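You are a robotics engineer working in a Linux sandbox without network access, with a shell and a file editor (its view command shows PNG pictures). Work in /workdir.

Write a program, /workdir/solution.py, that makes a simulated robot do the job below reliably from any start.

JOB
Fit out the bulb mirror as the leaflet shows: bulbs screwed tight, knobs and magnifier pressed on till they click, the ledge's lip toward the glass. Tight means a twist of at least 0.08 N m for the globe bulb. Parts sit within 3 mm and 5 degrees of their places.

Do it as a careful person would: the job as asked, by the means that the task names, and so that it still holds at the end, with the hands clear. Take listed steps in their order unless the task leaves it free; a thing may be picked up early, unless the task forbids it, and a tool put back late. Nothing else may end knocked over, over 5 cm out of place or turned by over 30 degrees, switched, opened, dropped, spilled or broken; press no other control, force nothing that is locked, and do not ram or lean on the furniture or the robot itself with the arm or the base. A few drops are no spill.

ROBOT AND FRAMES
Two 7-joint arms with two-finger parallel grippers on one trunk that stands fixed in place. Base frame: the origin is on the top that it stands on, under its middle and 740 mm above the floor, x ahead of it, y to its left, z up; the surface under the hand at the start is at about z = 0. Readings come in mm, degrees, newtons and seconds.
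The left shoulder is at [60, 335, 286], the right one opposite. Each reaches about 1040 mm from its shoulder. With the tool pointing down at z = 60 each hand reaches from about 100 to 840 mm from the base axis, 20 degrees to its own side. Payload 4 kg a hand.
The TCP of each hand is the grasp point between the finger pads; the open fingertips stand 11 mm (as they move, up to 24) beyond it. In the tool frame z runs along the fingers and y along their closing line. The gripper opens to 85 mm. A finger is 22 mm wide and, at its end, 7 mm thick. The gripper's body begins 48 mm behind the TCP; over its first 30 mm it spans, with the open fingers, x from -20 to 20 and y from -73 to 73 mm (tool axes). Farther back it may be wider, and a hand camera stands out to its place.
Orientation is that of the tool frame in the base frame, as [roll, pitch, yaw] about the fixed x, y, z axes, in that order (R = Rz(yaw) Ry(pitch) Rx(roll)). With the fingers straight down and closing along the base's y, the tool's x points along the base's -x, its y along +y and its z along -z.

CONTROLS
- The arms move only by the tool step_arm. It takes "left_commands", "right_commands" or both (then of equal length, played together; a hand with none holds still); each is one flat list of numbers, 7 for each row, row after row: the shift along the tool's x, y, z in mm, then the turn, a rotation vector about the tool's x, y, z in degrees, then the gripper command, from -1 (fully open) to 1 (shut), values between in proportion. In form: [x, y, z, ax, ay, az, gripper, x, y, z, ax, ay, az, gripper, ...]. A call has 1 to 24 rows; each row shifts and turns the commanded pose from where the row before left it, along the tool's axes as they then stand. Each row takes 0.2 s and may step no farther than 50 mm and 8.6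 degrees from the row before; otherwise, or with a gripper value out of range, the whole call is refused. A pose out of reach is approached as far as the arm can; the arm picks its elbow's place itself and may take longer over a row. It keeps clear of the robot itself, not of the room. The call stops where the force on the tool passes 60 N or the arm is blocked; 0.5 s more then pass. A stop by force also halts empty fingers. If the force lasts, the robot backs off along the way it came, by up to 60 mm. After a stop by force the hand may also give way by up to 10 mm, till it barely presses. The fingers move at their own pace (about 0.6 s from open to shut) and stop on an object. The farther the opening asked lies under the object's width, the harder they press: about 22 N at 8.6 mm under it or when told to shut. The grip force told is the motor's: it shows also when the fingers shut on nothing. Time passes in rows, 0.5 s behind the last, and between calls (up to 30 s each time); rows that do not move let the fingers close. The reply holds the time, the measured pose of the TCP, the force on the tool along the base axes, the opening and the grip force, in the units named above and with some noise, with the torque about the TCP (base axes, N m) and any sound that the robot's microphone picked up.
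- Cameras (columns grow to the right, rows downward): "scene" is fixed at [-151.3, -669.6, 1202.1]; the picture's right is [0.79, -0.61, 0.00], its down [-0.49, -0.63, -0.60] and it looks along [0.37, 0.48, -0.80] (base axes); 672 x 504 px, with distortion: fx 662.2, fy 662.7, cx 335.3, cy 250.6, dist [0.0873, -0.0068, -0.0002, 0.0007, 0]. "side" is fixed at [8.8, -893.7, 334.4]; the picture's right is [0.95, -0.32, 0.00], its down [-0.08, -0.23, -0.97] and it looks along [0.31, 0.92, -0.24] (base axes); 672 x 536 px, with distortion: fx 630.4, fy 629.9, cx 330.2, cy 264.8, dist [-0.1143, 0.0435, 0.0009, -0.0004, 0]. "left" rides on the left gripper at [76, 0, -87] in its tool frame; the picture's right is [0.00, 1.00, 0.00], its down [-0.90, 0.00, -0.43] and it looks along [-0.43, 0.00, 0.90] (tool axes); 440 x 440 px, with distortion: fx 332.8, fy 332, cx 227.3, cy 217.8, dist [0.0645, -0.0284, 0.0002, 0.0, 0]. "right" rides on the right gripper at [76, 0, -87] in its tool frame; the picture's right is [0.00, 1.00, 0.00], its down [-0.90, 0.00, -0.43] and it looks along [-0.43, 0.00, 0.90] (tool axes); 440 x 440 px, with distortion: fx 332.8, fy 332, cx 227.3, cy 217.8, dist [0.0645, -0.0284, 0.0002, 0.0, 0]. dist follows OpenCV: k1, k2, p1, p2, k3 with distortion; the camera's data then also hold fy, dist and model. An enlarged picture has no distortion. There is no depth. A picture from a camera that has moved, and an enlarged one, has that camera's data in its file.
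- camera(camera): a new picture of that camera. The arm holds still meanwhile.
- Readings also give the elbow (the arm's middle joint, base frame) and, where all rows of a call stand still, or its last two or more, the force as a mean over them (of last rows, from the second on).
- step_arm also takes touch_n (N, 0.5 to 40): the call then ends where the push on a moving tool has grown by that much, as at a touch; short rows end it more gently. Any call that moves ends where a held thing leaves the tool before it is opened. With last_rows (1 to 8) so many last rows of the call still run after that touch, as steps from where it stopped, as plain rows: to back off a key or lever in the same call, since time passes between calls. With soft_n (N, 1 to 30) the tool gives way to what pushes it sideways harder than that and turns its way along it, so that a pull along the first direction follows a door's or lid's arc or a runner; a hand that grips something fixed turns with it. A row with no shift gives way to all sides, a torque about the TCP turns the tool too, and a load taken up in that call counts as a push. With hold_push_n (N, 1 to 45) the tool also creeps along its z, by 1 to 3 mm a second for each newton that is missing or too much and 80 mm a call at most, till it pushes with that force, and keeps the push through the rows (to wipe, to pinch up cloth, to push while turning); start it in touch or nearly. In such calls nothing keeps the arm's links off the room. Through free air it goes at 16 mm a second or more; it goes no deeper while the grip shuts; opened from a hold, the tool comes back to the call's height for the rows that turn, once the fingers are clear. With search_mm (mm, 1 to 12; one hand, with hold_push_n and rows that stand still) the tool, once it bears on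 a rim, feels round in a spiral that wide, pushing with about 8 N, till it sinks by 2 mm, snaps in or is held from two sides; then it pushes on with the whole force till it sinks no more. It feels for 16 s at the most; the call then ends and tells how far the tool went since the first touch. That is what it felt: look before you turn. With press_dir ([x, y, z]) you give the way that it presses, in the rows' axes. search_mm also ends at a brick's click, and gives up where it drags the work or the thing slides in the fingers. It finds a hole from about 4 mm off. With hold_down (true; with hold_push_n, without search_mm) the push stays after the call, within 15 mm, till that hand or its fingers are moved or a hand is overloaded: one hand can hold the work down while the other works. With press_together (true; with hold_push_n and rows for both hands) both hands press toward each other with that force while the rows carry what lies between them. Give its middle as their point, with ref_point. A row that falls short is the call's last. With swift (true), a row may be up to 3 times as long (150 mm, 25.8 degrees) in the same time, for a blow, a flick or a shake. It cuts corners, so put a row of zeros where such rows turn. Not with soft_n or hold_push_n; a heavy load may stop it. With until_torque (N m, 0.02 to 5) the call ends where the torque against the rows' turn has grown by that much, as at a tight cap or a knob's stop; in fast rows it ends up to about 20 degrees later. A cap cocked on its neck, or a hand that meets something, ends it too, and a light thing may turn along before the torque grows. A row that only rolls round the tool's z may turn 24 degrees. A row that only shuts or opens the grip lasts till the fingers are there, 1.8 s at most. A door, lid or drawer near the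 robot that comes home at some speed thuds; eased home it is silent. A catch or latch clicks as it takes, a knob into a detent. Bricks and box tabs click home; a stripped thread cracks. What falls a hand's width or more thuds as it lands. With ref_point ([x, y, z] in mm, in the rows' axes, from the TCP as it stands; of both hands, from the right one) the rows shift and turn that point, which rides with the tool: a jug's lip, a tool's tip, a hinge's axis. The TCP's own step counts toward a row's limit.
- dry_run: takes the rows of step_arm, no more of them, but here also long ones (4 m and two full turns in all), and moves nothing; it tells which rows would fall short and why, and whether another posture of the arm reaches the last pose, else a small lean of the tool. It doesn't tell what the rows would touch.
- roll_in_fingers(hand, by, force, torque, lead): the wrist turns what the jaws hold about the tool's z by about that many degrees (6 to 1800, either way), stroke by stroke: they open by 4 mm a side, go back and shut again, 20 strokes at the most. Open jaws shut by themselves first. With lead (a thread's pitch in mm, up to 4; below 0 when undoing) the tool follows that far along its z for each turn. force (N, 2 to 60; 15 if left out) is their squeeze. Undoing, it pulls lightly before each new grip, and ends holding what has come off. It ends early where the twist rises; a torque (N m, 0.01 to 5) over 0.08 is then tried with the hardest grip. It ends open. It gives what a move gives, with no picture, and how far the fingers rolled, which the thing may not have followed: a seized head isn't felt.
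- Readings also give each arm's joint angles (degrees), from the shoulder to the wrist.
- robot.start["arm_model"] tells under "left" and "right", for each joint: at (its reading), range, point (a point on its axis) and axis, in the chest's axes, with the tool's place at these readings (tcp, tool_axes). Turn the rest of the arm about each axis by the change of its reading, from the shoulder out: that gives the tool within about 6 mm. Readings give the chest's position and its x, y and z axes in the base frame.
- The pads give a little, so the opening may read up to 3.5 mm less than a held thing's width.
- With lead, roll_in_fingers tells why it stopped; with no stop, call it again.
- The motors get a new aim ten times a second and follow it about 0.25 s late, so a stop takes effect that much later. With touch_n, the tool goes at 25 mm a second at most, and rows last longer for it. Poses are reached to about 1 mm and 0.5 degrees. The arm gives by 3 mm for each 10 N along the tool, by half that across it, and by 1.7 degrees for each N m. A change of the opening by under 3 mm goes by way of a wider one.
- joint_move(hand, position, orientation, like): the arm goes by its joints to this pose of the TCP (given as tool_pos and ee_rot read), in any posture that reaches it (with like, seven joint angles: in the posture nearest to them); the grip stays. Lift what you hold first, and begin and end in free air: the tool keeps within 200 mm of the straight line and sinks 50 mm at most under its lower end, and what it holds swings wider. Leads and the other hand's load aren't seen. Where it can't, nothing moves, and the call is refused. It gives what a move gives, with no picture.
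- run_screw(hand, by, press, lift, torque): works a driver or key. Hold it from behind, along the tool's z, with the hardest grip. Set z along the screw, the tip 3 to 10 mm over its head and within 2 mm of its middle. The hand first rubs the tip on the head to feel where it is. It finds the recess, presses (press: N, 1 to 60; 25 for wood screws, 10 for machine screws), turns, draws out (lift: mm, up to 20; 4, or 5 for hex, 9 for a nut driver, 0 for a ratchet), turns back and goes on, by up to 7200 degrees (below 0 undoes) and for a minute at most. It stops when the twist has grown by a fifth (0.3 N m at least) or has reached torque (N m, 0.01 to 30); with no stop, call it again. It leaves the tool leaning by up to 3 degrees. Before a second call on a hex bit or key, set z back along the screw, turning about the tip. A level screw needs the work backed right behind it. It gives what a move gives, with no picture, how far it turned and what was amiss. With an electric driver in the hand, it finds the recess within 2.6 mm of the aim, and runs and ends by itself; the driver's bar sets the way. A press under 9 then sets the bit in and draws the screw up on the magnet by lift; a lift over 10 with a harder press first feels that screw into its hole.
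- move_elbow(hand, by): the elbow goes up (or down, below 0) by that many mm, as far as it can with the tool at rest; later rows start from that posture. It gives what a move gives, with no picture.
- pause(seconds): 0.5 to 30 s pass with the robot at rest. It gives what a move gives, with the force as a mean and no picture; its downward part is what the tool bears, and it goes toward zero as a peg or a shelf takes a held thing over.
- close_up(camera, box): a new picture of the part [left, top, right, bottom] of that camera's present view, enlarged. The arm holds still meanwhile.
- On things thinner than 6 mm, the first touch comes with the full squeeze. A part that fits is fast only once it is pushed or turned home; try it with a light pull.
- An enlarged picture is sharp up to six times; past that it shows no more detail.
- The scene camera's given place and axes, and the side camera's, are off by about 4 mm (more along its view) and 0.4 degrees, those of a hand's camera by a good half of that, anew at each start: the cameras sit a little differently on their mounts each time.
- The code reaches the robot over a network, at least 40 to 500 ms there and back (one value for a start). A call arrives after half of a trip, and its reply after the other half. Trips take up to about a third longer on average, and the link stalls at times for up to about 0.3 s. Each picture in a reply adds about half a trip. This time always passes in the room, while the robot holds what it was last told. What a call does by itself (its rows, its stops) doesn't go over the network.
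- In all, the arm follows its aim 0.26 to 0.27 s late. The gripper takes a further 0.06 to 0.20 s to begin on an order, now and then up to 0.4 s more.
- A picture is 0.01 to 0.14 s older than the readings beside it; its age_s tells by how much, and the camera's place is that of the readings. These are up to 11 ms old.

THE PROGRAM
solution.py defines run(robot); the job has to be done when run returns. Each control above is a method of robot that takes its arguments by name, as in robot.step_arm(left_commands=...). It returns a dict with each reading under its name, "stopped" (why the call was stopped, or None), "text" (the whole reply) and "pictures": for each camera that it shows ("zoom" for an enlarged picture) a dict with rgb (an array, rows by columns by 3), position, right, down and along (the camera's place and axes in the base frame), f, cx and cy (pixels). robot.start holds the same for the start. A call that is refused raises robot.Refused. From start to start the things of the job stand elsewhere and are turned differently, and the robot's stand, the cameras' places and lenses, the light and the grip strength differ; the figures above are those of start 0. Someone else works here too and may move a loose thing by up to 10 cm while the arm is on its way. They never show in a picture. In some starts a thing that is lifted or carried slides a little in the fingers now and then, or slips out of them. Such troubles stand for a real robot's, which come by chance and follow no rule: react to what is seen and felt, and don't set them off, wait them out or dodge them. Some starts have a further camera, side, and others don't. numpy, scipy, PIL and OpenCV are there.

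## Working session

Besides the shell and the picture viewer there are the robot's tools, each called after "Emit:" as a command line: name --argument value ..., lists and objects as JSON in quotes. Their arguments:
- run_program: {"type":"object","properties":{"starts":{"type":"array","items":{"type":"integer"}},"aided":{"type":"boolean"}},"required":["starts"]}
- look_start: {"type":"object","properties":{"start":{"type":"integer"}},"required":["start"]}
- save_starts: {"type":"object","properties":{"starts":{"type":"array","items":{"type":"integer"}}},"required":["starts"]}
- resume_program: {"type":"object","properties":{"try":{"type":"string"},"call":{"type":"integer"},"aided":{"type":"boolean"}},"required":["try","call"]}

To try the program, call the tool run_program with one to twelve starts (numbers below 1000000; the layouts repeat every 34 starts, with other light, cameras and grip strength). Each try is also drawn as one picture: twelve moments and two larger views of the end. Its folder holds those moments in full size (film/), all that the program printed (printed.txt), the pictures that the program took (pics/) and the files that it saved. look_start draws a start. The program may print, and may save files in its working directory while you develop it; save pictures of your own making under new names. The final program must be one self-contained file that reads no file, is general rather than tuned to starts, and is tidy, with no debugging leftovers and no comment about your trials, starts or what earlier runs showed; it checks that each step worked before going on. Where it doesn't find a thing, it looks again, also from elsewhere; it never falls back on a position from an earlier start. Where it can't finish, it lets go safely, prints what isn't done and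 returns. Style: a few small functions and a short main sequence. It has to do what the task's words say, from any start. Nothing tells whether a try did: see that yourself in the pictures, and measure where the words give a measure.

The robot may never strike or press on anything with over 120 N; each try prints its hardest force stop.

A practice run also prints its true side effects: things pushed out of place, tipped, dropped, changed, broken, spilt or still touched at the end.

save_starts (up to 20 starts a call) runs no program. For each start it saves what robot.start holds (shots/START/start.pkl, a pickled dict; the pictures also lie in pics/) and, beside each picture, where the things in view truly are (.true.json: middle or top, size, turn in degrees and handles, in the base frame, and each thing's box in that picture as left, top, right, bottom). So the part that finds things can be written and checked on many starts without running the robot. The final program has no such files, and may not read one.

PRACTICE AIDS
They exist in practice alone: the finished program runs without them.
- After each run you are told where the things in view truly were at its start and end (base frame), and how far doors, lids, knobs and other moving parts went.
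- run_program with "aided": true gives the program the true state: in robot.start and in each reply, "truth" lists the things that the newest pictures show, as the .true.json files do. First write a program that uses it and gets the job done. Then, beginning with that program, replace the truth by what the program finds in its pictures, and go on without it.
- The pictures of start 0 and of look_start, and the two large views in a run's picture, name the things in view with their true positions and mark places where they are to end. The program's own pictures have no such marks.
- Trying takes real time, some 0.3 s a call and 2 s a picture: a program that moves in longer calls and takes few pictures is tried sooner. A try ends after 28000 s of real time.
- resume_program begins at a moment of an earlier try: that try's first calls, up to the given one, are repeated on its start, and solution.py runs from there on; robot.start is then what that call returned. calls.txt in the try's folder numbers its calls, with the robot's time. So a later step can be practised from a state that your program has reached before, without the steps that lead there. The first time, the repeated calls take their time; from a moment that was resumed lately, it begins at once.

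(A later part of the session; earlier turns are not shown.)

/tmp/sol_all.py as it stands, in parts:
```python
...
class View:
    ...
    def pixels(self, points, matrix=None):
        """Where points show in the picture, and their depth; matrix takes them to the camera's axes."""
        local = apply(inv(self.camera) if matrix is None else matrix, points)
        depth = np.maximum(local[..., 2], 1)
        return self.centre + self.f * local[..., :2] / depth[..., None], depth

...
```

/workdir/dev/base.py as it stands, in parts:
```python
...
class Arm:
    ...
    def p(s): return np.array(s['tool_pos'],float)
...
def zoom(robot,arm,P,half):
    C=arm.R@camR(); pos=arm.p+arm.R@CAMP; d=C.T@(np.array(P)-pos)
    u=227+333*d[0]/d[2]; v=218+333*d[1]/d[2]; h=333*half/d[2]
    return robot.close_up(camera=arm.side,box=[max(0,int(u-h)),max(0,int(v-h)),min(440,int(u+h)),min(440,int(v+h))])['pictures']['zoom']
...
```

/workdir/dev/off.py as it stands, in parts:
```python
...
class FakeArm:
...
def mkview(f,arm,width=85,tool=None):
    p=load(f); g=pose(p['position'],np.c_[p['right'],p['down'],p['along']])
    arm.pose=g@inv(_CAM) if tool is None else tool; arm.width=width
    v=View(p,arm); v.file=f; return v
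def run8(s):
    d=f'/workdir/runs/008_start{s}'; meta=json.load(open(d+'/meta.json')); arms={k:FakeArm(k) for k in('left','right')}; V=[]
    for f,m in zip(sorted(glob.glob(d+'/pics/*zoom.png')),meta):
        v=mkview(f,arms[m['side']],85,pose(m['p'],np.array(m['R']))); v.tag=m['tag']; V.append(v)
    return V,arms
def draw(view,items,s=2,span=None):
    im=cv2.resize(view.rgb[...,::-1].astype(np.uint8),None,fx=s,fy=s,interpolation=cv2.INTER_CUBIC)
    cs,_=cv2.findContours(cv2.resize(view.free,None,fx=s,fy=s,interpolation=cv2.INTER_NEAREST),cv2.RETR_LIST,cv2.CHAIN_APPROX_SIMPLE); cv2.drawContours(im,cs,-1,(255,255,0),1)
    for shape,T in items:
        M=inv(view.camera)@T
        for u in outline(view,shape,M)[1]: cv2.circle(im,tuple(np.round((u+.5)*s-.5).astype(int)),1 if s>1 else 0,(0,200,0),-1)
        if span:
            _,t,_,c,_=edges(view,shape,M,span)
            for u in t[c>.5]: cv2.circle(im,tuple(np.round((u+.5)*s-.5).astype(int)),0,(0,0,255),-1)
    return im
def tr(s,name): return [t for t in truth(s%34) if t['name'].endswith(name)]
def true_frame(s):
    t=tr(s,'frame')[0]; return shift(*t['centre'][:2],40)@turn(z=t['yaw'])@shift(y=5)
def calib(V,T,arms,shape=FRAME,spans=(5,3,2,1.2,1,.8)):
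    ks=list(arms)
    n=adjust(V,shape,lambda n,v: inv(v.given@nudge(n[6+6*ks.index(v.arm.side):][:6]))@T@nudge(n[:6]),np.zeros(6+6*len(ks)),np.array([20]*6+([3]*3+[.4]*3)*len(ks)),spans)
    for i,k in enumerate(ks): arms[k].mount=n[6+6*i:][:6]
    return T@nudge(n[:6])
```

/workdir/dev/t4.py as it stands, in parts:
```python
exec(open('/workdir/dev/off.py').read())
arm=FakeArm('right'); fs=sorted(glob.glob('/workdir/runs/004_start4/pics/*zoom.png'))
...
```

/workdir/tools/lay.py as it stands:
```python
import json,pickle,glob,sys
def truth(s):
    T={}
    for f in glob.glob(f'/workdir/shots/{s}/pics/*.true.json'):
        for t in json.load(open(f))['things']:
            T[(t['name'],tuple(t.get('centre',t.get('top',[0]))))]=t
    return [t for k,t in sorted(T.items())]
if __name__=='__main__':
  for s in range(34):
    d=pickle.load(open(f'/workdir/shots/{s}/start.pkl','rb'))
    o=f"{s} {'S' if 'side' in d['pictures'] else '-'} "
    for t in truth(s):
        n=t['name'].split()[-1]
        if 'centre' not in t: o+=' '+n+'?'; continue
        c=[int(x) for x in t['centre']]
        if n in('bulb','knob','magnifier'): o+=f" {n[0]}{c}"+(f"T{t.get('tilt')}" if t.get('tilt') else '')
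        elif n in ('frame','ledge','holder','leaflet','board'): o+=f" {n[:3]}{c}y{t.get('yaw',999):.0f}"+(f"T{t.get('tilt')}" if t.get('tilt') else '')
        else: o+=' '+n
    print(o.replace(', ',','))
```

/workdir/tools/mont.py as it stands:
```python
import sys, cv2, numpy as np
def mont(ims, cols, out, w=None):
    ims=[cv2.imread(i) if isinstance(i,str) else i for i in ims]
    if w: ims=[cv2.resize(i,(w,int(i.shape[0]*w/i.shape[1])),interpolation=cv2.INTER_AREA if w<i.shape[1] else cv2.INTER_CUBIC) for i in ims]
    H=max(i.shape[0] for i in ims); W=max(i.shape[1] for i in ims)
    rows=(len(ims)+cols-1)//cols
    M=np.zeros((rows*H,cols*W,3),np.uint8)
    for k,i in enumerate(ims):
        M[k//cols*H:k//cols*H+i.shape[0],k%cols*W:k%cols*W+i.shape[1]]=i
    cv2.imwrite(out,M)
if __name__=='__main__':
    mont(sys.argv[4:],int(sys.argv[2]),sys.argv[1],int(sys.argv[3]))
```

View /workdir/v/a.png

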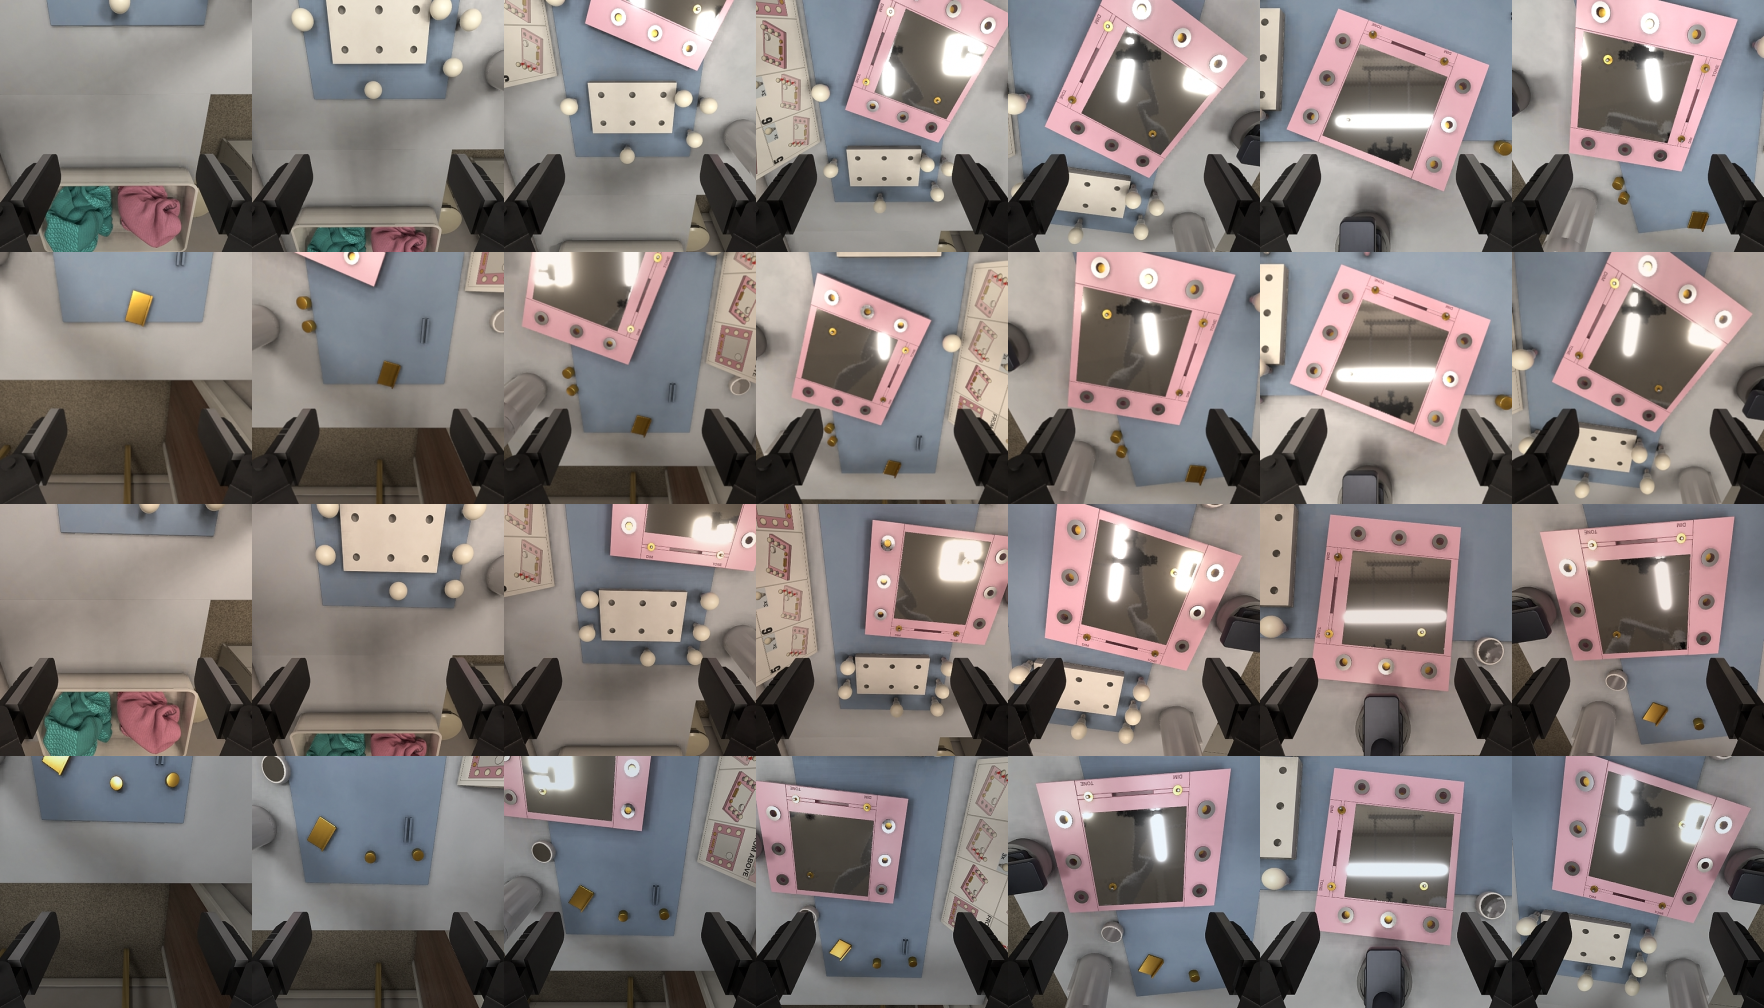

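```bash
cd /workdir && cat > src/10_geometry.py <<'E'
"""Fits out the bulb mirror in the leaflet's order: ledge, knobs, magnifier, left bulbs, right bulbs.

Lengths are in mm and angles in degrees. A pose is a 4 x 4 matrix, in the base frame unless said otherwise.
"""
from collections import namedtuple
from functools import lru_cache
from itertools import product

import cv2
import numpy as np
from scipy import ndimage
from scipy.spatial import ConvexHull
from scipy.spatial.transform import Rotation

X, Y, Z = np.eye(3)


class Trouble(Exception):
    """A step did not work out."""


# ---------------------------------------------------------------- poses

def pose(position=(0, 0, 0), axes=np.eye(3)):
    matrix = np.eye(4)
    matrix[:3, :3], matrix[:3, 3] = axes, position
    return matrix


def shift(x=0, y=0, z=0):
    return pose((x, y, z))


def turn(x=0, y=0, z=0):
    return pose(axes=cv2.Rodrigues(np.radians([x, y, z]))[0])


def nudge(six):
    """The pose for a shift and a rotation vector."""
    return pose(six[:3], turn(*six[3:])[:3, :3])


def difference(start, end):
    """The shift and the rotation vector, in the axes of start, that lead to end."""
    step = inv(start) @ end
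    return np.r_[step[:3, 3], Rotation.from_matrix(step[:3, :3]).as_rotvec(degrees=True)]


def inv(matrix):
    return np.linalg.inv(matrix)


def apply(matrix, points):
    return np.asarray(points) @ matrix[:3, :3].T + matrix[:3, 3]


def raised(matrix, height):
    return shift(z=height) @ matrix


def norm(vectors):
    return np.linalg.norm(vectors, axis=-1)


def unit(vectors):
    return vectors / np.maximum(norm(vectors), 1e-9)[..., None]


def angle(a, b):
    return np.degrees(np.arccos(np.clip(np.dot(unit(a), unit(b)), -1, 1)))


def tipped(start, end):
    """The shortest turn that takes one direction to another."""
    aside = np.cross(start, [0.1, 0.7, 0.3]) * 1e-9
    axis = np.cross(start, end) + aside
    return turn(*axis / norm(axis) * angle(start, end))
E
cat > src/20_shapes.py <<'E'


# ---------------------------------------------------------------- shapes

def box(xs, ys, zs):
    return np.array(list(product(xs, ys, zs)), float)


def lathe(*profile, at=(0, 0), sides=36):
    """The corners of a body of revolution about z, from pairs of radius and height."""
    around = np.linspace(0, 2 * np.pi, sides, endpoint=False)
    return np.array([(at[0] + r * np.cos(a), at[1] + r * np.sin(a), z) for r, z in profile for a in around])


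def directions(count):
    """Unit vectors spread evenly over the sphere."""
    z = np.linspace(-1, 1, 2 * count + 1)[1::2]
    around = np.arange(count) * np.pi * (3 - 5 ** 0.5)
    return np.c_[np.sqrt(1 - z * z) * np.cos(around), np.sqrt(1 - z * z) * np.sin(around), z]


class Shape:
    """A body of convex pieces. A camera knows it by its flat marks and, if it has a tint, by its outline."""

    def __init__(self, name, pieces, marks=(), tint=None):
        self.name, self.pieces, self.marks, self.tint = name, pieces, marks, tint
        self.corners = np.vstack(pieces)


class Thing:
    def __init__(self, shape, where):
        self.shape, self.pose = shape, where

    @property
    def centre(self):
        return self.pose[:3, 3]

    def pieces(self):
        return [apply(self.pose, piece) for piece in self.shape.pieces]


# The frame's origin lies on its top face, with y toward the top of the mirror.
SLOT = (0, -109)
KNOB_PINS = [(-75, -109), (75, -109)]
MAGNIFIER_PIN = (55, 65)
SOCKETS = [(x, y) for x in (-125, 125) for y in (5, -75, 85)]
FRAME = Shape("frame",
              [box((-160, 160), (-135, 125), (-34, 0))]
              + [lathe((8, 0), (3, 12), at=pin, sides=8) for pin in KNOB_PINS + [MAGNIFIER_PIN]]
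              + [lathe((15, 0), (15, 4), at=socket, sides=8) for socket in SOCKETS],
              [lathe((15, 4), at=socket) for socket in SOCKETS]
              + [lathe((8, 2), at=pin) for pin in KNOB_PINS + [MAGNIFIER_PIN]]
              + [box((-35.5, 35.5), (-112.1, -105.9), [0]), box((-91.7, 91.7), (-82.8, 110.7), [0.7])])

# The work board carries the bulb holder and a low rack.
BOARD = Shape("work board",
              [box((-170, 170), (-450, 450), (-6, 0)), box((-106, 106), (222, 358), (0, 21)),
               box((91, 109), (-330, -270), (0, 10))],
              [box((-170, 170), (-450, 450), [0]), box((-106, 106), (222, 358), [21])]
              + [lathe((7.5, 21), at=hole) for hole in product((-76, 0, 76), (252, 328))])

# The leaflet leans back from its foot, with the wall behind it.
SHEET = np.vstack([box([0], (-210, 210), [2]), box([150], (-210, 210), [262])])
LEAFLET = Shape("leaflet", [np.vstack([SHEET, box([190], (-210, 210), (0, 265))]),
                            box((185, 400), (-800, 800), (0, 900))], [SHEET])

TRUNK = Shape("trunk", [lathe((47, 0), (47, 45)), lathe((35, 45), (35, 85)), box((-105, 75), (-25, 25), (85, 105)),
                        np.vstack([lathe((17, 105)), lathe((17, 900), at=(-160, 0))])]
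              + [lathe((47, 0), (47, 340), at=(60, y)) for y in (-330, 330)])

KNOB = Shape("knob", [lathe((13.3, -10), (14, -9), (14, 8.5), (12.5, 10))], tint="gold")
MAGNIFIER = Shape("magnifier", [lathe((26, -9), (27, -8), (27, 7.5), (26, 9))], [lathe((24.3, 9))], tint="any")

# The bulb's origin is the middle of its globe; the ledge's is that of its plate, with y toward the lip's side.
GLOBE = 19.9
STEM = [(12.7, -15.5), (10.7, -31.5), (6.8, -31.6), (6.8, -48.5), (3.5, -51.5)]
BULB = Shape("bulb", [directions(400) * GLOBE, lathe(*STEM[:2]), lathe(*STEM[2:])], tint="any")
LEDGE = Shape("ledge", [np.vstack([box(*(np.outer([34.1, 1.6, 22.1] + 0.9 * axis, (-1, 1)))) for axis in (X, Y, Z)]),
                        box((-35, 35), (1, 11.5), (19, 23))], tint="gold")
E
cat > src/25_hand.py <<'E'


def fingertip(width):
    """How far the fingertips stand beyond the TCP at that opening."""
    return 10.9 + 55 * (np.sqrt(1 - (width / 114.3 - 0.089) ** 2) - 0.756)


def finger_pieces(width):
    """The pieces of both fingers in the tool's axes, each with eight corners."""
    tip, inner = fingertip(width), width / 2
    pad = box((-11, 11), (inner, inner + 7.5), (tip - 38, tip))
    back = box((-11, 11), (inner + 7, inner + 14), (tip - 45, tip - 6))
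    link = box((-18, 18), (inner + 2, inner + 33), (0, tip - 38))
    link[::2] = box((-20, 20), (5, 64 + width / 8), [-58 - width / 5])
    return [piece * [1, side, 1] for piece in (pad, back, link) for side in (-1, 1)]


# The gripper's body, the camera with its mount, and the wrist.
BODY = [box((-22, 22), (-40, 40), (-100, -48)), box((-40, 40), (-66, 66), (-100, -70)),
        box((-58, 103), (-18, 18), (-137, -80)), box((-48, 83), (-50, 50), (-171, -134)),
        box((-48, 48), (-48, 48), (-360, -171))]
E
cat > src/30_vision.py <<'E'


# ---------------------------------------------------------------- seeing

def tints_of(rgb):
    """The picture as it is, and channels in which gold, pink and blue reach about 100."""
    r, g, b = np.moveaxis(rgb, -1, 0)
    shares = {"gold": 125 * (np.minimum(r, g) - b), "pink": 600 * ((r + b) / 2 - g), "blue": 280 * (b - r)}
    return {"any": rgb, **{name: share / (g + 20) for name, share in shares.items()}}


class View:
    """A picture of a hand's camera, with the parts masked that the own fingers hide."""

    def __init__(self, picture, arm):
        self.arm, self.tool = arm, arm.pose
        self.f, self.middle = picture["f"], np.array([picture["cx"], picture["cy"]])
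        self.given = pose(picture["position"], np.c_[picture["right"], picture["down"], picture["along"]])
        self.tints = tints_of(cv2.GaussianBlur(picture["rgb"].astype(np.float32), (0, 0), 0.8))
        self.free = np.ones(picture["rgb"].shape[:2], np.float32)
        self.hide(apply(self.tool, piece) for piece in finger_pieces(arm.width))

    @property
    def camera(self):
        return self.given @ nudge(self.arm.mount)

    def pixels(self, points, matrix=None):
        """Where points show in the picture, and their depth; matrix takes them to the camera's axes."""
        local = apply(inv(self.camera) if matrix is None else matrix, points)
        depth = np.maximum(local[..., 2], 1)
        return self.middle + self.f * local[..., :2] / depth[..., None], depth

    def rays(self, pixels):
        return unit(np.c_[(pixels - self.middle) / self.f, np.ones(len(pixels))]) @ self.camera[:3, :3].T

    def hide(self, pieces):
        for piece in pieces:
            hull = cv2.convexHull(np.clip(self.pixels(piece)[0], -9000, 9000).astype(np.int32))
            cv2.fillConvexPoly(self.free, hull, 0)
            cv2.polylines(self.free, [hull], True, 0, 5)

    def sees(self, pixels):
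        return sample(self.free, pixels, 0)[..., 0] > 0.99

    def grain(self):
        """For each pixel the direction across its edge, as a complex number of twice the angle and size up to 1."""
        slopes = [cv2.Sobel(self.tints["any"], -1, 1 - k, k) / 4 for k in (0, 1)]
        doubled = ((slopes[0] + 1j * slopes[1]) ** 2).sum(axis=2)
        return self.free * doubled / (abs(doubled) + 150)


def sample(image, pixels, outside=np.nan):
    flat = pixels.reshape(-1, 2).astype(np.float32)
    rows = np.resize(flat, (len(flat) // 1000 + 1, 1000, 2))
    values = cv2.remap(image, rows, None, cv2.INTER_LINEAR, borderValue=[outside] * 4).reshape(rows.size // 2, -1)
    return values[:len(flat)].reshape(*pixels.shape[:-1], values.shape[1])


def outline(view, pieces, matrix, solid):
    """Points along the visible outline of convex pieces, with their pixels and outward normals there."""
    hulls = []
    for piece in pieces:
        pixels, depth = view.pixels(piece, matrix)
        if depth.min() > 20:
            order = cv2.convexHull(pixels.astype(np.float32), returnPoints=False)[:, 0]
            order = np.r_[order, order[0]]
            hulls.append((piece[order], pixels[order[:-1]], unit(np.diff(pixels[order], axis=0)[:, ::-1] * [1, -1])))
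    found = [np.zeros((0, 7))]
    for ring, _, normals in hulls:
        run = np.r_[0, np.cumsum(norm(np.diff(ring, axis=0)))]
        steps = np.arange(1, run[-1], max(2, run[-1] / 120))
        points = np.c_[tuple(np.interp(steps, run, column) for column in ring.T)]
        pixels, depth = view.pixels(points, matrix)
        normals = normals[np.searchsorted(run, steps, "right") - 1]
        beside = pixels + normals * (view.f / depth)[:, None]
        keep = view.sees(pixels)
        for other, vertices, outward in hulls:
            if solid and other is not ring:
                keep &= (beside @ outward.T - (vertices * outward).sum(axis=1)).max(axis=1) > 0
        found.append(np.c_[points, pixels, normals][keep])
    return np.vstack(found)


def edges(view, shape, matrix, span):
    """For the shape's lines: points, the edge nearby (pixel, normal), how clear it is (0 to 1), and how far off."""
    eye = inv(matrix)[:3, 3]
    marks = [mark for mark in shape.marks if (eye[2] - mark[0, 2]) * (mark[0, 2] + 0.1) > 0]
    lines = np.vstack([outline(view, shape.pieces if shape.tint else [], matrix, True),
                       outline(view, marks, matrix, False)])
    points, pixels, normals = np.split(lines, [3, 5], axis=1)
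    scale = view.f / view.pixels(points, matrix)[1]
    offsets = np.maximum(span * scale, 2.5)[:, None] * np.linspace(-1, 1, 21)
    probes = pixels[:, None] + offsets[..., None] * normals[:, None]
    image, step = view.tints[shape.tint or "any"], (normals * np.maximum(offsets[:, 11:12], 1))[:, None]
    across, along = (np.nan_to_num(sample(image, probes - way) - sample(image, probes + way))
                     for way in (step, step[..., ::-1] * [1, -1]))
    rise = across[..., 0] if shape.tint == "gold" else norm(across)
    rise = np.maximum(rise - norm(along), 0) * view.sees(probes)
    peaks = (rise[:, 1:-1] >= rise[:, :-2]) & (rise[:, 1:-1] > rise[:, 2:])
    merit = peaks * np.sqrt(rise[:, 1:-1]) * (1 - 0.6 * np.linspace(-0.9, 0.9, 19) ** 2)
    rows, best = np.arange(len(points)), merit.argmax(axis=1) + 1
    before, top, after = (rise[rows, best + k] for k in (-1, 0, 1))
    between = np.clip((after - before) / (2 * (2 * top - before - after) + 1e-6), -0.5, 0.5)
    off = offsets[rows, best] + between * offsets[:, 11]
    clear = peaks[rows, best - 1] * top ** 2 / (top ** 2 + 64)
    return points, pixels + off[:, None] * normals, normals, clear, abs(off) / np.maximum(scale, 1)


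def adjust(views, shape, place, sigma, spans):
    """Fits the numbers, each expected within sigma of 0, that place(numbers, view) turns into a pose in a camera."""
    def gaps(numbers):
        found = [np.zeros(0)]
        for view, (points, targets, normals, _, _) in zip(views, seen):
            pixels, depth = view.pixels(points, place(numbers, view))
            found.append(((pixels - targets) * normals).sum(axis=1) * depth / view.f / (span / 4))
        return np.concatenate(found)

    numbers, prior = np.zeros(len(sigma)), np.diag(1 / np.square(sigma))
    for span in spans:
        seen = [edges(view, shape, place(numbers, view), span) for view in views]
        trust = np.concatenate([[]] + [clear / np.sqrt(len(clear) + 1) for *_, clear, _ in seen])
        gap = gaps(numbers)
        slopes = np.array([(gaps(numbers + 0.01 * row) - gap) / 0.01 for row in np.eye(len(sigma))])
        step = np.zeros(len(sigma))
        for width in (9, 4, 2, 1, 1):
            weighted = slopes * trust / (1 + (gap + step @ slopes) ** 2 / width)
            step = -np.linalg.solve(weighted @ slopes.T + prior, weighted @ gap + prior @ numbers)
        numbers = numbers + step
    return numbers


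def agreement(views, shape, where):
    """The share of the shape's visible lines that lie on edges in the pictures."""
    seen = [edges(view, shape, inv(view.camera) @ where, 2) for view in views]
    return sum(clear[off < 1].sum() for *_, clear, off in seen) / (sum(len(off) for *_, off in seen) + 15)


def fit(views, shape, guess, sigma=(8, 8, 8, 15, 15, 15), spans=(7, 5, 3.5, 2.5, 1.5, 1), axes=np.eye(3)):
    """The pose near the guess that fits the pictures best, and its agreement; sigma is meant along the axes."""
    pivot = pose(guess[:3, 3], axes)
    before, after = {view: inv(view.camera) @ pivot for view in views}, inv(pivot) @ guess
    six = adjust(views, shape, lambda six, view: before[view] @ nudge(six) @ after, sigma, spans)
    where = pivot @ nudge(six) @ after
    return where, agreement(views, shape, where)


def calibrate(views, frame):
    """Finds how the cameras really sit on the hands, from views of the frame from several sides."""
    arms = list(dict.fromkeys(view.arm for view in views))

    def place(numbers, view):
        mount = view.arm.mount + numbers[6 + 6 * arms.index(view.arm):][:6]
        return inv(view.given @ nudge(mount)) @ frame.pose @ nudge(numbers[:6])

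    sigma = [9] * 6 + [3, 3, 4, 0.4, 0.4, 0.4] * len(arms)
    numbers = adjust(views, FRAME, place, sigma, (7, 5, 3, 2, 1.2, 1, 0.8)).reshape(-1, 6)
    frame.pose = frame.pose @ nudge(numbers[0])
    for arm, mount in zip(arms, numbers[1:]):
        arm.mount = arm.mount + mount
E
cat > src/35_finding.py <<'E'


# ---------------------------------------------------------------- finding things

CELL = 2.0
CORNER = np.array([-200.0, -760.0])
GROUND = CORNER + CELL * np.moveaxis(np.indices((520, 760)), 0, -1)
SEARCHED = (abs(GROUND[..., 1]) < 630) & (GROUND[..., 0] > 0)


def cells(points):
    """The ground cells under the points."""
    index = np.rint((points[..., :2] - CORNER) / CELL).astype(int)
    return tuple(np.clip(index[..., k], 0, GROUND.shape[k] - 1) for k in (0, 1))


def views_of(views, point, count=5):
    """The nearest views that show the point."""
    showing = [view for view in views if view.sees(view.pixels(point[None])[0])[0]]
    return sorted(showing, key=lambda view: norm(view.camera[:3, 3] - point))[:count]


def mosaic(views, tint, z):
    """For each ground cell, the share of the views that show the tint there at that height."""
    points, tinted, seen = np.insert(GROUND[SEARCHED], 2, z, axis=1), 0, 0
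    for view in views:
        pixels = view.pixels(points)[0]
        sees = view.sees(pixels)
        tinted, seen = tinted + sees * (sample(view.tints[tint], pixels)[:, 0] > 50), seen + sees
    share = np.zeros(SEARCHED.shape, np.float32)
    share[SEARCHED] = tinted / np.maximum(seen, 2)
    return share


def rectangles(share, size, z, count=1):
    """The poses at which a rectangle of that size best covers a patch of a mosaic."""
    side = int(norm(share.shape)) + 1
    inner = (np.array(size)[::-1] / CELL).astype(int) | 1
    found = []
    for yaw in np.arange(0, 180, np.degrees(16 / norm(size))):
        matrix = cv2.getRotationMatrix2D((0, 0), -yaw, 1)
        matrix[:, 2] = side / 2 - matrix[:, :2] @ np.array(share.shape[::-1]) / 2
        turned = cv2.warpAffine(share, matrix, (side, side))
        merit = 2 * cv2.boxFilter(turned, -1, inner, normalize=False)
        merit -= cv2.boxFilter(turned, -1, inner + 8, normalize=False)
        for _ in range(count):
            _, best, _, at = cv2.minMaxLoc(merit)
            cv2.circle(merit, at, int(inner.min()), 0, -1)
            column, row = cv2.invertAffineTransform(matrix) @ np.r_[at, 1]
            found.append((best / inner.prod(), shift(*CORNER + CELL * np.array([row, column]), z) @ turn(z=yaw)))
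    return distinct([(merit, where) for merit, where in found if merit > 0.15], min(size) / 2)[:count]


def distinct(rated, apart):
    """Of rated poses, the best ones first, without those that lie near a better one."""
    kept = []
    for _, where in sorted(rated, key=lambda pair: -pair[0]):
        if all(norm(where[:2, 3] - other[:2, 3]) > apart for other in kept):
            kept.append(where)
    return kept


def round_spots(views, radius, heights, count):
    """The places where the views show a round outline of that radius; each edge pixel votes for its middle."""
    coarse = GROUND[::2, ::2]
    votes, seen = np.zeros((2, len(heights), *coarse.shape[:2]))
    for view in views:
        grain = view.grain()
        thin = cv2.Canny(view.tints["any"].astype(np.uint8), 10, 20) * (abs(grain) > 0.1)
        pixels, grain = np.argwhere(thin)[:, ::-1], grain[thin > 0]
        rays, eye = view.rays(pixels), view.camera[:3, 3]
        along = view.rays(pixels + np.c_[-np.sqrt(grain).imag, np.sqrt(grain).real])
        normals = radius * unit(np.cross(rays, along))
        for k, z in enumerate(heights):
            for start in (eye + normals, eye - normals):
                length = (z - start[:, 2]) / np.minimum(rays[:, 2], -0.1)
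                rows, columns = cells(start + length[:, None] * rays + CELL / 2)
                np.add.at(votes[k], (rows // 2, columns // 2), abs(grain) * length / view.f)
            seen[k] += view.sees(view.pixels(np.insert(coarse, 2, z, axis=2))[0])
    merit = ndimage.gaussian_filter(votes, (0, 0.7, 0.7)) - ndimage.gaussian_filter(votes, (0, 2, 2))
    merit *= SEARCHED[::2, ::2] * (seen > 1) / (seen + 1)
    peaks = np.argwhere((merit == ndimage.maximum_filter(merit, 5)) & (merit > merit.max() / 8))
    return distinct([(merit[k, i, j], shift(*coarse[i, j], heights[k])) for k, i, j in peaks], radius)[:count]


def lineness(view, points, tangents, blur):
    """How well edges of the view run through the points along the tangents."""
    grain = view.grain()
    grain = cv2.GaussianBlur(np.dstack([grain.real, grain.imag]).astype(np.float32), (0, 0), blur)
    pixels = view.pixels(points)[0]
    along = unit(view.pixels(points + tangents)[0] - pixels) @ [1, 1j]
    return -((sample(grain, pixels, 0) @ [1, 1j]) * along.conj() ** 2).real


def bulb_at(views, centre):
    """The pose of a bulb with its globe there, turned so that its stem lies on edges."""
    axes = directions(2000)
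    axes = axes[centre[2] - 48 * axes[:, 2] > -3]
    heights = np.arange(-18, -49, -3)
    radii = np.interp(-heights, [-z for _, z in STEM], [r for r, _ in STEM])[:, None]
    merit = 0
    for view in views:
        ray = unit(centre - view.camera[:3, 3])
        aside = unit(np.cross(axes, ray))[:, None]
        for side in (-1, 1):
            rim = heights[:, None] * axes[:, None] + side * radii * aside
            shown = norm(np.cross(rim, ray)) > GLOBE + 2
            merit = merit + (shown * (lineness(view, centre + rim, axes[:, None], 1) - 0.1)).sum(axis=1)
    return shift(*centre) @ tipped(Z, axes[merit.argmax()])


def best_fit(views, shape, guesses, **options):
    """Of several guesses at one thing: the best agreement that fitting reaches, and that pose."""
    fits = [fit(views_of(views, guess[:3, 3]), shape, guess, **options)[::-1] for guess in guesses]
    return max(fits, key=lambda pair: pair[0], default=(0, None))


def find_large(views, shape, guesses):
    agreeing, where = best_fit(views, shape, guesses, sigma=(15, 15, 2, 0.5, 0.5, 4), spans=(14, 10, 7, 5, 3, 2, 1.5))
    if agreeing < 0.2:
        raise Trouble(f"the {shape.name} is not to be seen")
    return Thing(shape, where)


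def find_slab(views, shape, tint, z):
    """Finds the frame or the board by its colour."""
    slab = shape.pieces[0]
    spots = rectangles(mosaic(views, tint, z), np.ptp(slab, axis=0)[:2], z)
    return find_large(views, shape, [spot @ turn(z=yaw) @ shift(*-slab.mean(axis=0)[:2])
                                     for spot in spots for yaw in (0, 180)])


def find_leaflet(views):
    """Finds the leaflet, which faces the robot, by its foot and its two sides."""
    feet = box(np.arange(420, 700, 5), np.arange(-300, 300, 5), [0])
    sides = [SHEET[[0, 1]], SHEET[[0, 2]], SHEET[[1, 3]]]
    points = np.vstack([np.linspace(*ends, 14) for ends in sides])
    tangents = np.repeat([unit(end - start) for start, end in sides], 14, axis=0)
    merit = sum(lineness(view, feet[:, None] + points, tangents, 2.5) for view in views)
    merit = np.maximum(merit.reshape(len(feet), 3, -1).mean(axis=2), 0).prod(axis=1)
    return find_large(views, LEAFLET, distinct([(merit[k], shift(*feet[k])) for k in np.argsort(-merit)[:60]], 15)[:4])


def find_bulbs(views):
    globe, rated = Shape("globe", BULB.pieces[:1], tint="any"), []
    for spot in round_spots(views, GLOBE, np.arange(18, 92, 6), 14):
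        agreeing, where = best_fit(views, globe, [spot], sigma=(5, 5, 8, 0.1, 0.1, 0.1))
        if agreeing > 0.35:
            guess = bulb_at(views_of(views, where[:3, 3], 9), where[:3, 3])
            rated.append(best_fit(views, BULB, [guess], sigma=(1, 1, 1, 4, 4, 4), spans=(2.5, 1.5, 1)))
    return rated


def find_magnifiers(views):
    return [best_fit(views, MAGNIFIER, [spot @ turn(x=flip) @ shift(z=-6) for flip in (0, 180)])
            for spot in round_spots(views, 26, np.arange(12, 66, 6), 5)]


# How a gold part may lie: the size it then has from above, its middle's height, and its attitudes.
RESTS = {KNOB: [((26, 26), 10, [turn()]), ((26, 20), 14, [turn(x=90)])],
         LEDGE: [((70, 46), 4, [turn(x=90), turn(x=-102)]), ((70, 14), 23, [turn(), turn(x=180)])]}


def find_gold(views, shape):
    return [best_fit(views, shape, [spot @ turn(z=yaw) @ attitude for attitude in attitudes for yaw in (0, 180)])
            for (size, height, attitudes), floor in product(RESTS[shape], (5, 40))
            for spot in rectangles(mosaic(views, "gold", floor + height), size, floor + height, 3)]


def find_parts(views):
    """All the parts that the views show."""
    rated = {BULB: find_bulbs(views), MAGNIFIER: find_magnifiers(views),
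             KNOB: find_gold(views, KNOB), LEDGE: find_gold(views, LEDGE)}
    return rated
E
python3 - <<'E'
s=open('/workdir/dev/off.py').read()
a=s.index('def draw('); b=s.index('def tr(')
s=s[:a]+'''def draw(view,items,s=2,span=None):
    im=cv2.resize(view.tints['any'][...,::-1].astype(np.uint8),None,fx=s,fy=s,interpolation=cv2.INTER_CUBIC)
    cs,_=cv2.findContours(cv2.resize(view.free.astype(np.uint8),None,fx=s,fy=s,interpolation=cv2.INTER_NEAREST),cv2.RETR_LIST,cv2.CHAIN_APPROX_SIMPLE); cv2.drawContours(im,cs,-1,(255,255,0),1)
    for shape,T in items:
        M=inv(view.camera)@T
        P,t,_,c,_=edges(view,shape,M,span or 1)
        for u in view.pixels(P,M)[0]: cv2.circle(im,tuple(np.round((u+.5)*s-.5).astype(int)),1 if s>1 else 0,(0,200,0),-1)
        if span:
            for u in t[c>.5]: cv2.circle(im,tuple(np.round((u+.5)*s-.5).astype(int)),0,(0,0,255),-1)
    return im
'''+s[b:s.index('def calib(')]
open('/workdir/dev/off.py','w').write(s)
E
cat > dev/t5.py <<'E'
exec(open('/workdir/dev/off.py').read())
def show(T): return f"{T[:3,3].round(0)}t{angle(T[:3,2],Z):.0f}"
for s in map(int,sys.argv[1:]):
    V,arms=run8(s); t=time.time()
    F=find_slab(V,FRAME,'pink',39); t1=time.time(); calibrate(V,F); t2=time.time()
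    print(s,'frame',difference(true_frame(s),F.pose),agreement(V,FRAME,F.pose).round(2),round(t1-t,1),round(t2-t1,1))
    B=find_slab(V,BOARD,'blue',6); t3=time.time(); print('  board',B.pose[:3,3],B.pose[:2,0],tr(s,'board')[0]['centre'],agreement(V,BOARD,B.pose).round(2),round(t3-t2,1))
    try:
        L=find_leaflet(V); print('  leaflet',L.pose[:3,3]+[96.5,0,0],L.pose[:2,0],tr(s,'leaflet')[0]['centre'],agreement(V,LEAFLET,L.pose).round(2),round(time.time()-t3,1))
    except Trouble as e: print(e)
    for name,f in (('bulb',find_bulbs),('magnifier',find_magnifiers),('knob',lambda V:find_gold(V,KNOB)),('ledge',lambda V:find_gold(V,LEDGE))):
        t=time.time(); R=f(V); print('  ',name,round(time.time()-t,1),' '.join(f"{a:.2f}{show(T)}" for a,T in sorted(R,key=lambda p:-p[0])[:9]))
        print('      true',[(t['centre'],t['tilt']) for t in tr(s,name)])
E
timeout 560 python3 dev/t5.py 39 47 54
```

```text
39 frame [ 0.53 -0.24 -1.54 -0.11 -0.36  0.48] 0.86 2.9 0.9
  board [313.63   4.04   6.48] [ 1. -0.] [313.0, 5.0, 8.0] 0.82 3.9
  leaflet [594.5    4.77   2.47] [1. 0.] [593.0, 5.0, 133.0] 0.87 1.7
   bulb 5.4 0.65[441. 343.  58.]t58 0.53[480. 255.  56.]t99 0.53[252. 396.  58.]t80 0.48[328. 428.  58.]t63 0.45[133. 266.  52.]t74 0.44[ 342. -190.   19.]t163 0.33[118. 306.  17.]t90
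      true [([132.0, 266.0, 35.0], 0), ([144.0, 235.0, 25.0], 112), ([251.0, 397.0, 41.0], 0), ([327.0, 429.0, 41.0], 0), ([440.0, 344.0, 41.0], 0), ([479.0, 255.0, 41.0], 0)]
   magnifier 2.5 0.72[ 338. -189.   25.]t150 0.46[444. 335.  59.]t0 0.29[134. 274.  62.]t167 0.28[494.   4.  68.]t174 0.28[470. 250.  62.]t6
      true [([337.0, -189.0, 15.0], 0)]
   knob 3.1 0.78[ 295. -278.   17.]t9 0.72[ 295. -277.   17.]t76 0.72[ 294. -276.   18.]t15 0.67[ 557. -346.   12.]t98 0.65[ 558. -347.    8.]t16 0.43[724. 164.  18.]t14 0.39[699. 142.  53.]t15 0.35[719. 159.  20.]t84 0.34[694. 137.  55.]t86
      true [([294.0, -277.0, 16.0], 0), ([556.0, -346.0, 10.0], 0)]
   ledge 5.7 0.83[ 142. -212.    7.]t97 0.60[ 145. -205.   16.]t97 0.48[712. 138.  28.]t14 0.46[686. 115.  64.]t13 0.44[688. 135.  65.]t11 0.20[ 576. -361.   -4.]t83 0.17[ 537. -312.   59.]t174 0.16[ 293. -278.   32.]t168 0.14[ 297. -260.   41.]t173
      true [([140.0, -211.0, 12.0], 98)]
47 frame [ 0.46  0.91 -1.15 -0.13 -0.02 -0.05] 0.87 2.2 0.9Traceback (most recent call last):
  File "/workdir/dev/t5.py", line 7, in <module>
    B=find_slab(V,BOARD,'blue',6); t3=time.time(); print('  board',B.pose[:3,3],B.pose[:2,0],tr(s,'board')[0]['centre'],agreement(V,BOARD,B.pose).round(2),round(t3-t2,1))
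  File "/tmp/sol_all.py", line 465, in find_slab
    return find_large(views, shape, [spot @ turn(z=yaw) @ shift(*-slab.mean(axis=0)[:2])
                                     for spot in spots for yaw in (0, 180)])
  File "/tmp/sol_all.py", line 457, in find_large
    raise Trouble(f"the {shape.name} is not to be seen")
Trouble: the work board is not to be seen
```

```bash
cd /workdir && cat >> dev/off.py <<'E'
def crop(view,items,P,half=60,size=220,span=None):
    px,d=view.pixels(np.array([P],float)); h=half*view.f/d[0]; s=4
    im=draw(view,items,s,span); c=(px[0]+.5)*s
    k=size/(2*h*s); M=np.array([[k,0,size/2-k*c[0]],[0,k,size/2-k*c[1]]])
    return cv2.warpAffine(im,M,(size,size),flags=cv2.INTER_AREA)
def show(T): return f"{T[:3,3].round(0)}t{angle(T[:3,2],Z):.0f}"
E
cat > dev/t6.py <<'E'
exec(open('/workdir/dev/off.py').read())
V,arms=run8(39); F=find_slab(V,FRAME,'pink',39); calibrate(V,F)
ims=[]
for P in ([441,343,58],[252,396,58],[140,225,20]):
    P=np.array(P,float); W=views_of(V,P,7); T=bulb_at(W,P); print(show(T),len(W))
    ims+=[crop(v,[(BULB,T)],P,60,250) for v in W]+[np.zeros((250,250,3),np.uint8)]*(7-len(W))
P=np.array([337,-189,15.]); W=views_of(V,P,7); ims+=[crop(v,[(MAGNIFIER,shift(*P))],P,45,250) for v in W]
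mont(ims,7,'/workdir/v/a.png')
V,arms=run8(47); m=mosaic(V,'blue',6); 
mont([(np.dstack([m,mosaic(V,'pink',39),mosaic(V,'gold',14)])*255).astype(np.uint8), np.vstack([V[1].tints['any'][...,::-1].astype(np.uint8)])],2,'/workdir/v/b.png')
print(rectangles(m,(340,900),6))
E
timeout 560 python3 dev/t6.py
```

```text
[441. 343.  58.]t58 3
[252. 396.  58.]t82 6
[140. 225.  20.]t69 6
[]
```

View /workdir/v/a.png

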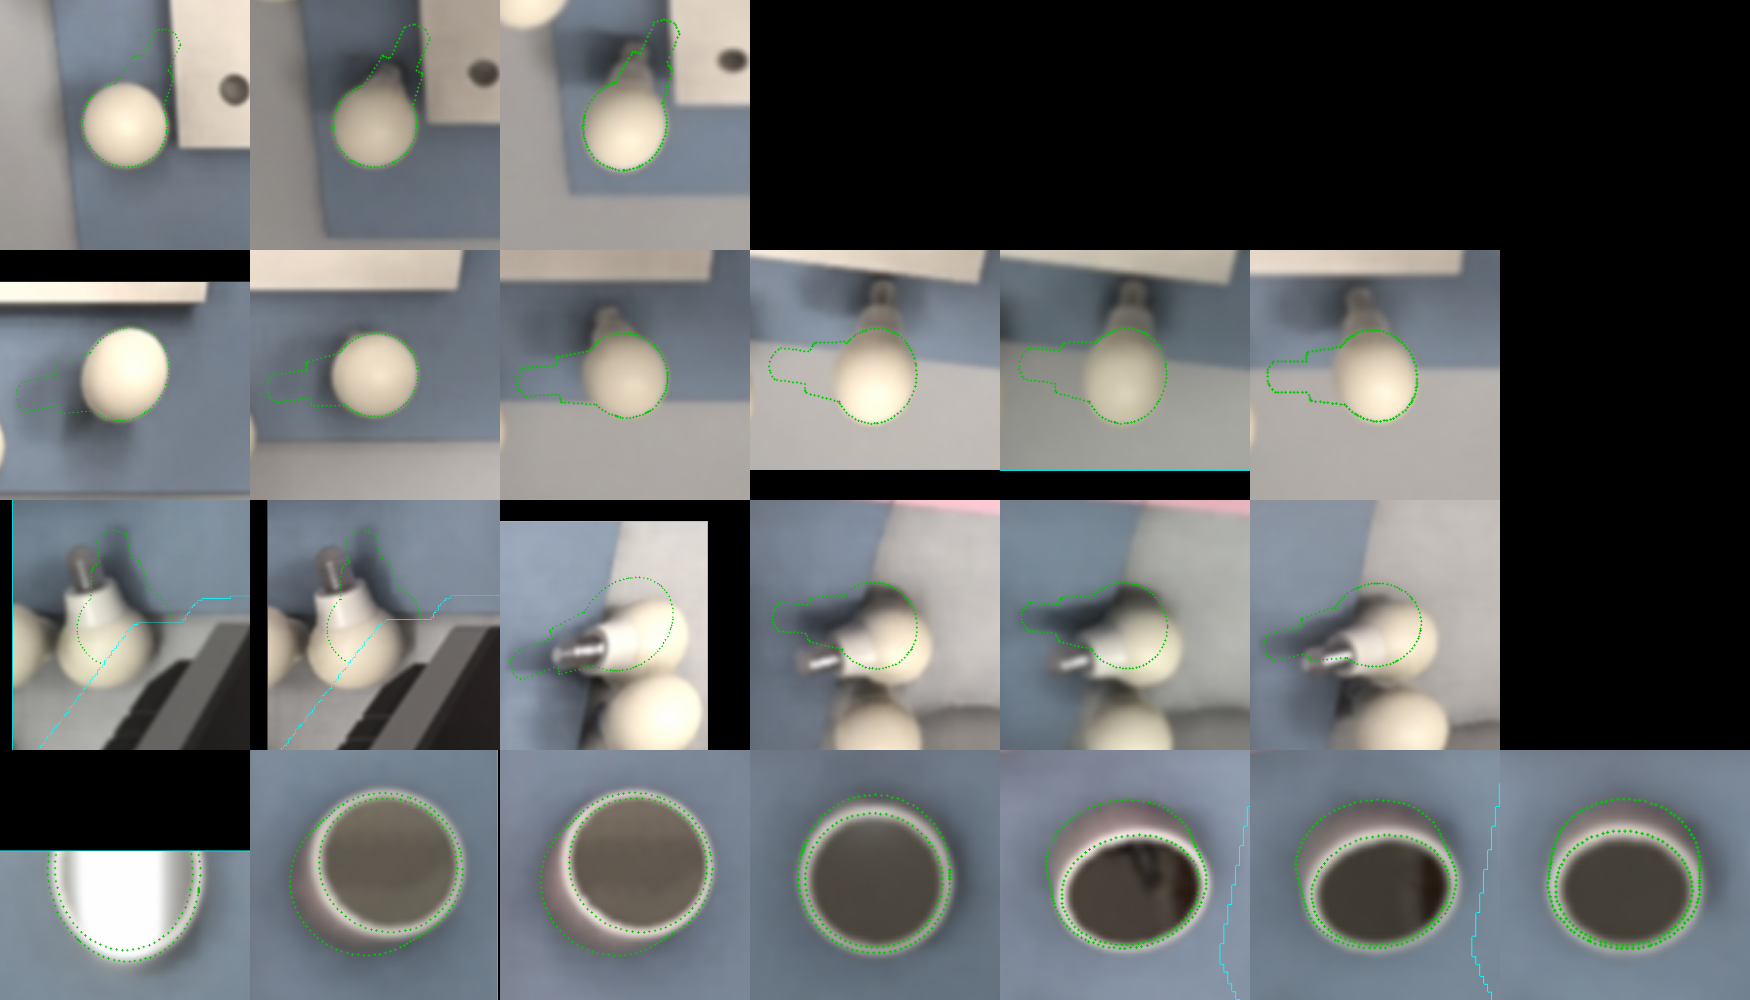

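View /workdir/v/b.png

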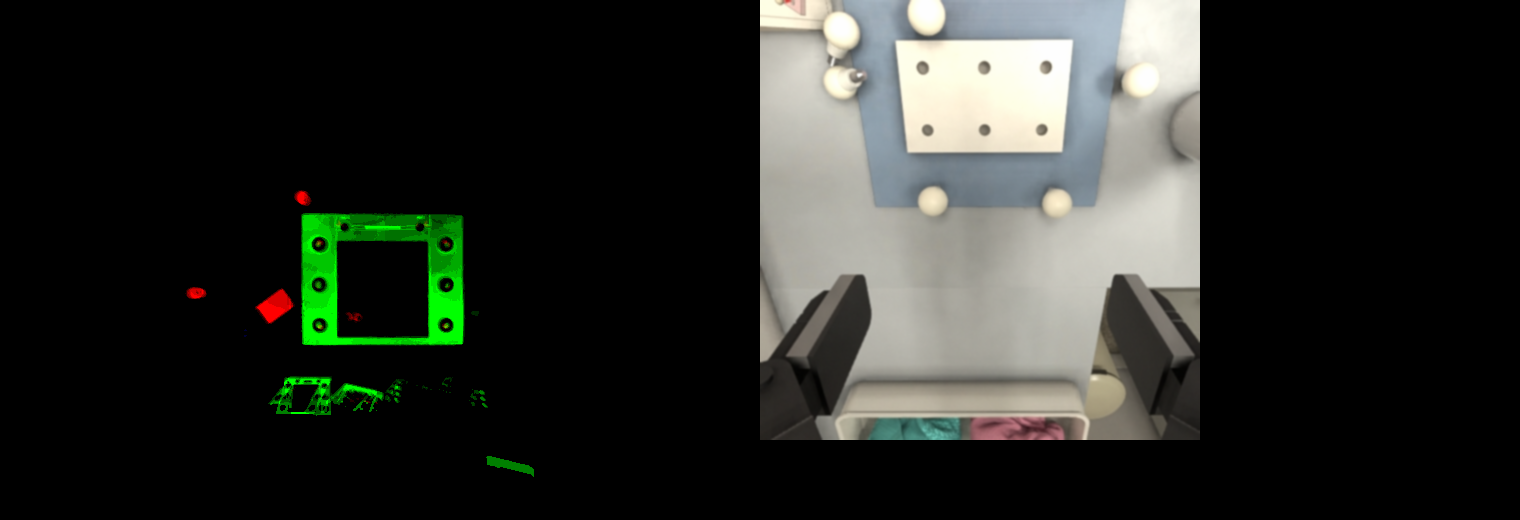

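```bash
cd /workdir && cat > dev/t6.py <<'E'
exec(open('/workdir/dev/off.py').read())
for s in (35,37,39,40,42,44,47,48,54,58,63,67):
    V,arms=run8(s); b=np.array(tr(s,'board')[0]['centre']); o=[]
    for v in V:
        P=box((-150,-100,0,100,150),(-430,-400,-250,400,430),[0])+[b[0],b[1],6]; px=v.pixels(P)[0]; k=v.sees(px)
        Q=box((100,130,560,590),(-500,-450,450,500),[0]); qx=v.pixels(Q)[0]; kq=v.sees(qx)
        Fp=apply(true_frame(s),box((-150,-100,100,150),(-125,-40,45,115),[0])); fx=v.pixels(Fp)[0]; kf=v.sees(fx)
        m=lambda t,p,k: np.median(sample(v.tints[t],p[k])) if k.sum()>3 else np.nan
        o.append([m('blue',px,k),m('blue',qx,kq),m('pink',fx,kf),m('pink',px,k),m('gold',qx,kq)])
    o=np.array(o); print(s,np.nanmin(o,0).round(),np.nanmax(o,0).round())
arm=FakeArm('right'); fs=sorted(glob.glob('/workdir/runs/004_start4/pics/*zoom.png'))
V=[mkview(f,arm) for f in fs[:19]]; F=Thing(FRAME,true_frame(4)); calibrate(V[:9],F); print(difference(true_frame(4),F.pose),arm.mount)
ims=[]
for sh,W,P in ((MAGNIFIER,V[11:13],(322,-311,15)),(KNOB,V[13:15],(333,-454,16)),(BULB,V[17:19],(323,100,57))):
    T,a=fit(W,sh,shift(*P)); print(sh.name,show(T),a); ims+=[draw(v,[(sh,T)],2,1) for v in W]
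mont([ims[i] for i in (0,2,4,1,3,5)],3,'/workdir/v/a.png',600)
E
timeout 560 python3 dev/t6.py
```

```text
35 [ 38. -34.  84.  -1.   5.] [ 39. -19. 100.   2.  10.]
37 [ 28. -27.  85.  -5.   4.] [ 45. -13. 103.   4.   6.]
39 [ 42. -13.  70.  -5.   2.] [ 53.  -5. 106.   8.   3.]
40 [ 24. -25.  86.  -2.   4.] [ 44. -14.  97.   3.   6.]
42 [ 18. -39.  75.  -8.   8.] [ 25. -32. 107.   5.   9.]
44 [ 36. -28.  82.  -3.   4.] [ 43. -13.  98.   1.   8.]
47 [ 25. -31.  51.  -8.   5.] [ 42. -13. 104.   5.   7.]
48 [-30. -32.  80.  -4.  -1.] [ 61.   2. 110.   7.   6.]
54 [ 31. -25.  58.  -1.   3.] [ 48. -10. 102.   3.   6.]
58 [54.  1. 88. -1. -2.] [63.  5. 97.  3. -0.]
63 [ 38. -21.   2.   0.   1.] [ 56.  -3. 108.   7.   4.]
67 [ 35. -22.  79.  -1.   3.] [49. -9. 97.  6.  4.]
[0.87 0.33 0.74 0.2  0.15 0.06] [-1.2   1.06  3.61 -0.01  0.07 -0.01]
magnifier [ 322. -312.   16.]t2 0.89951503
knob [ 334. -455.   16.]t1 0.8502449
bulb [323.  99.  58.]t1 0.8698036
```

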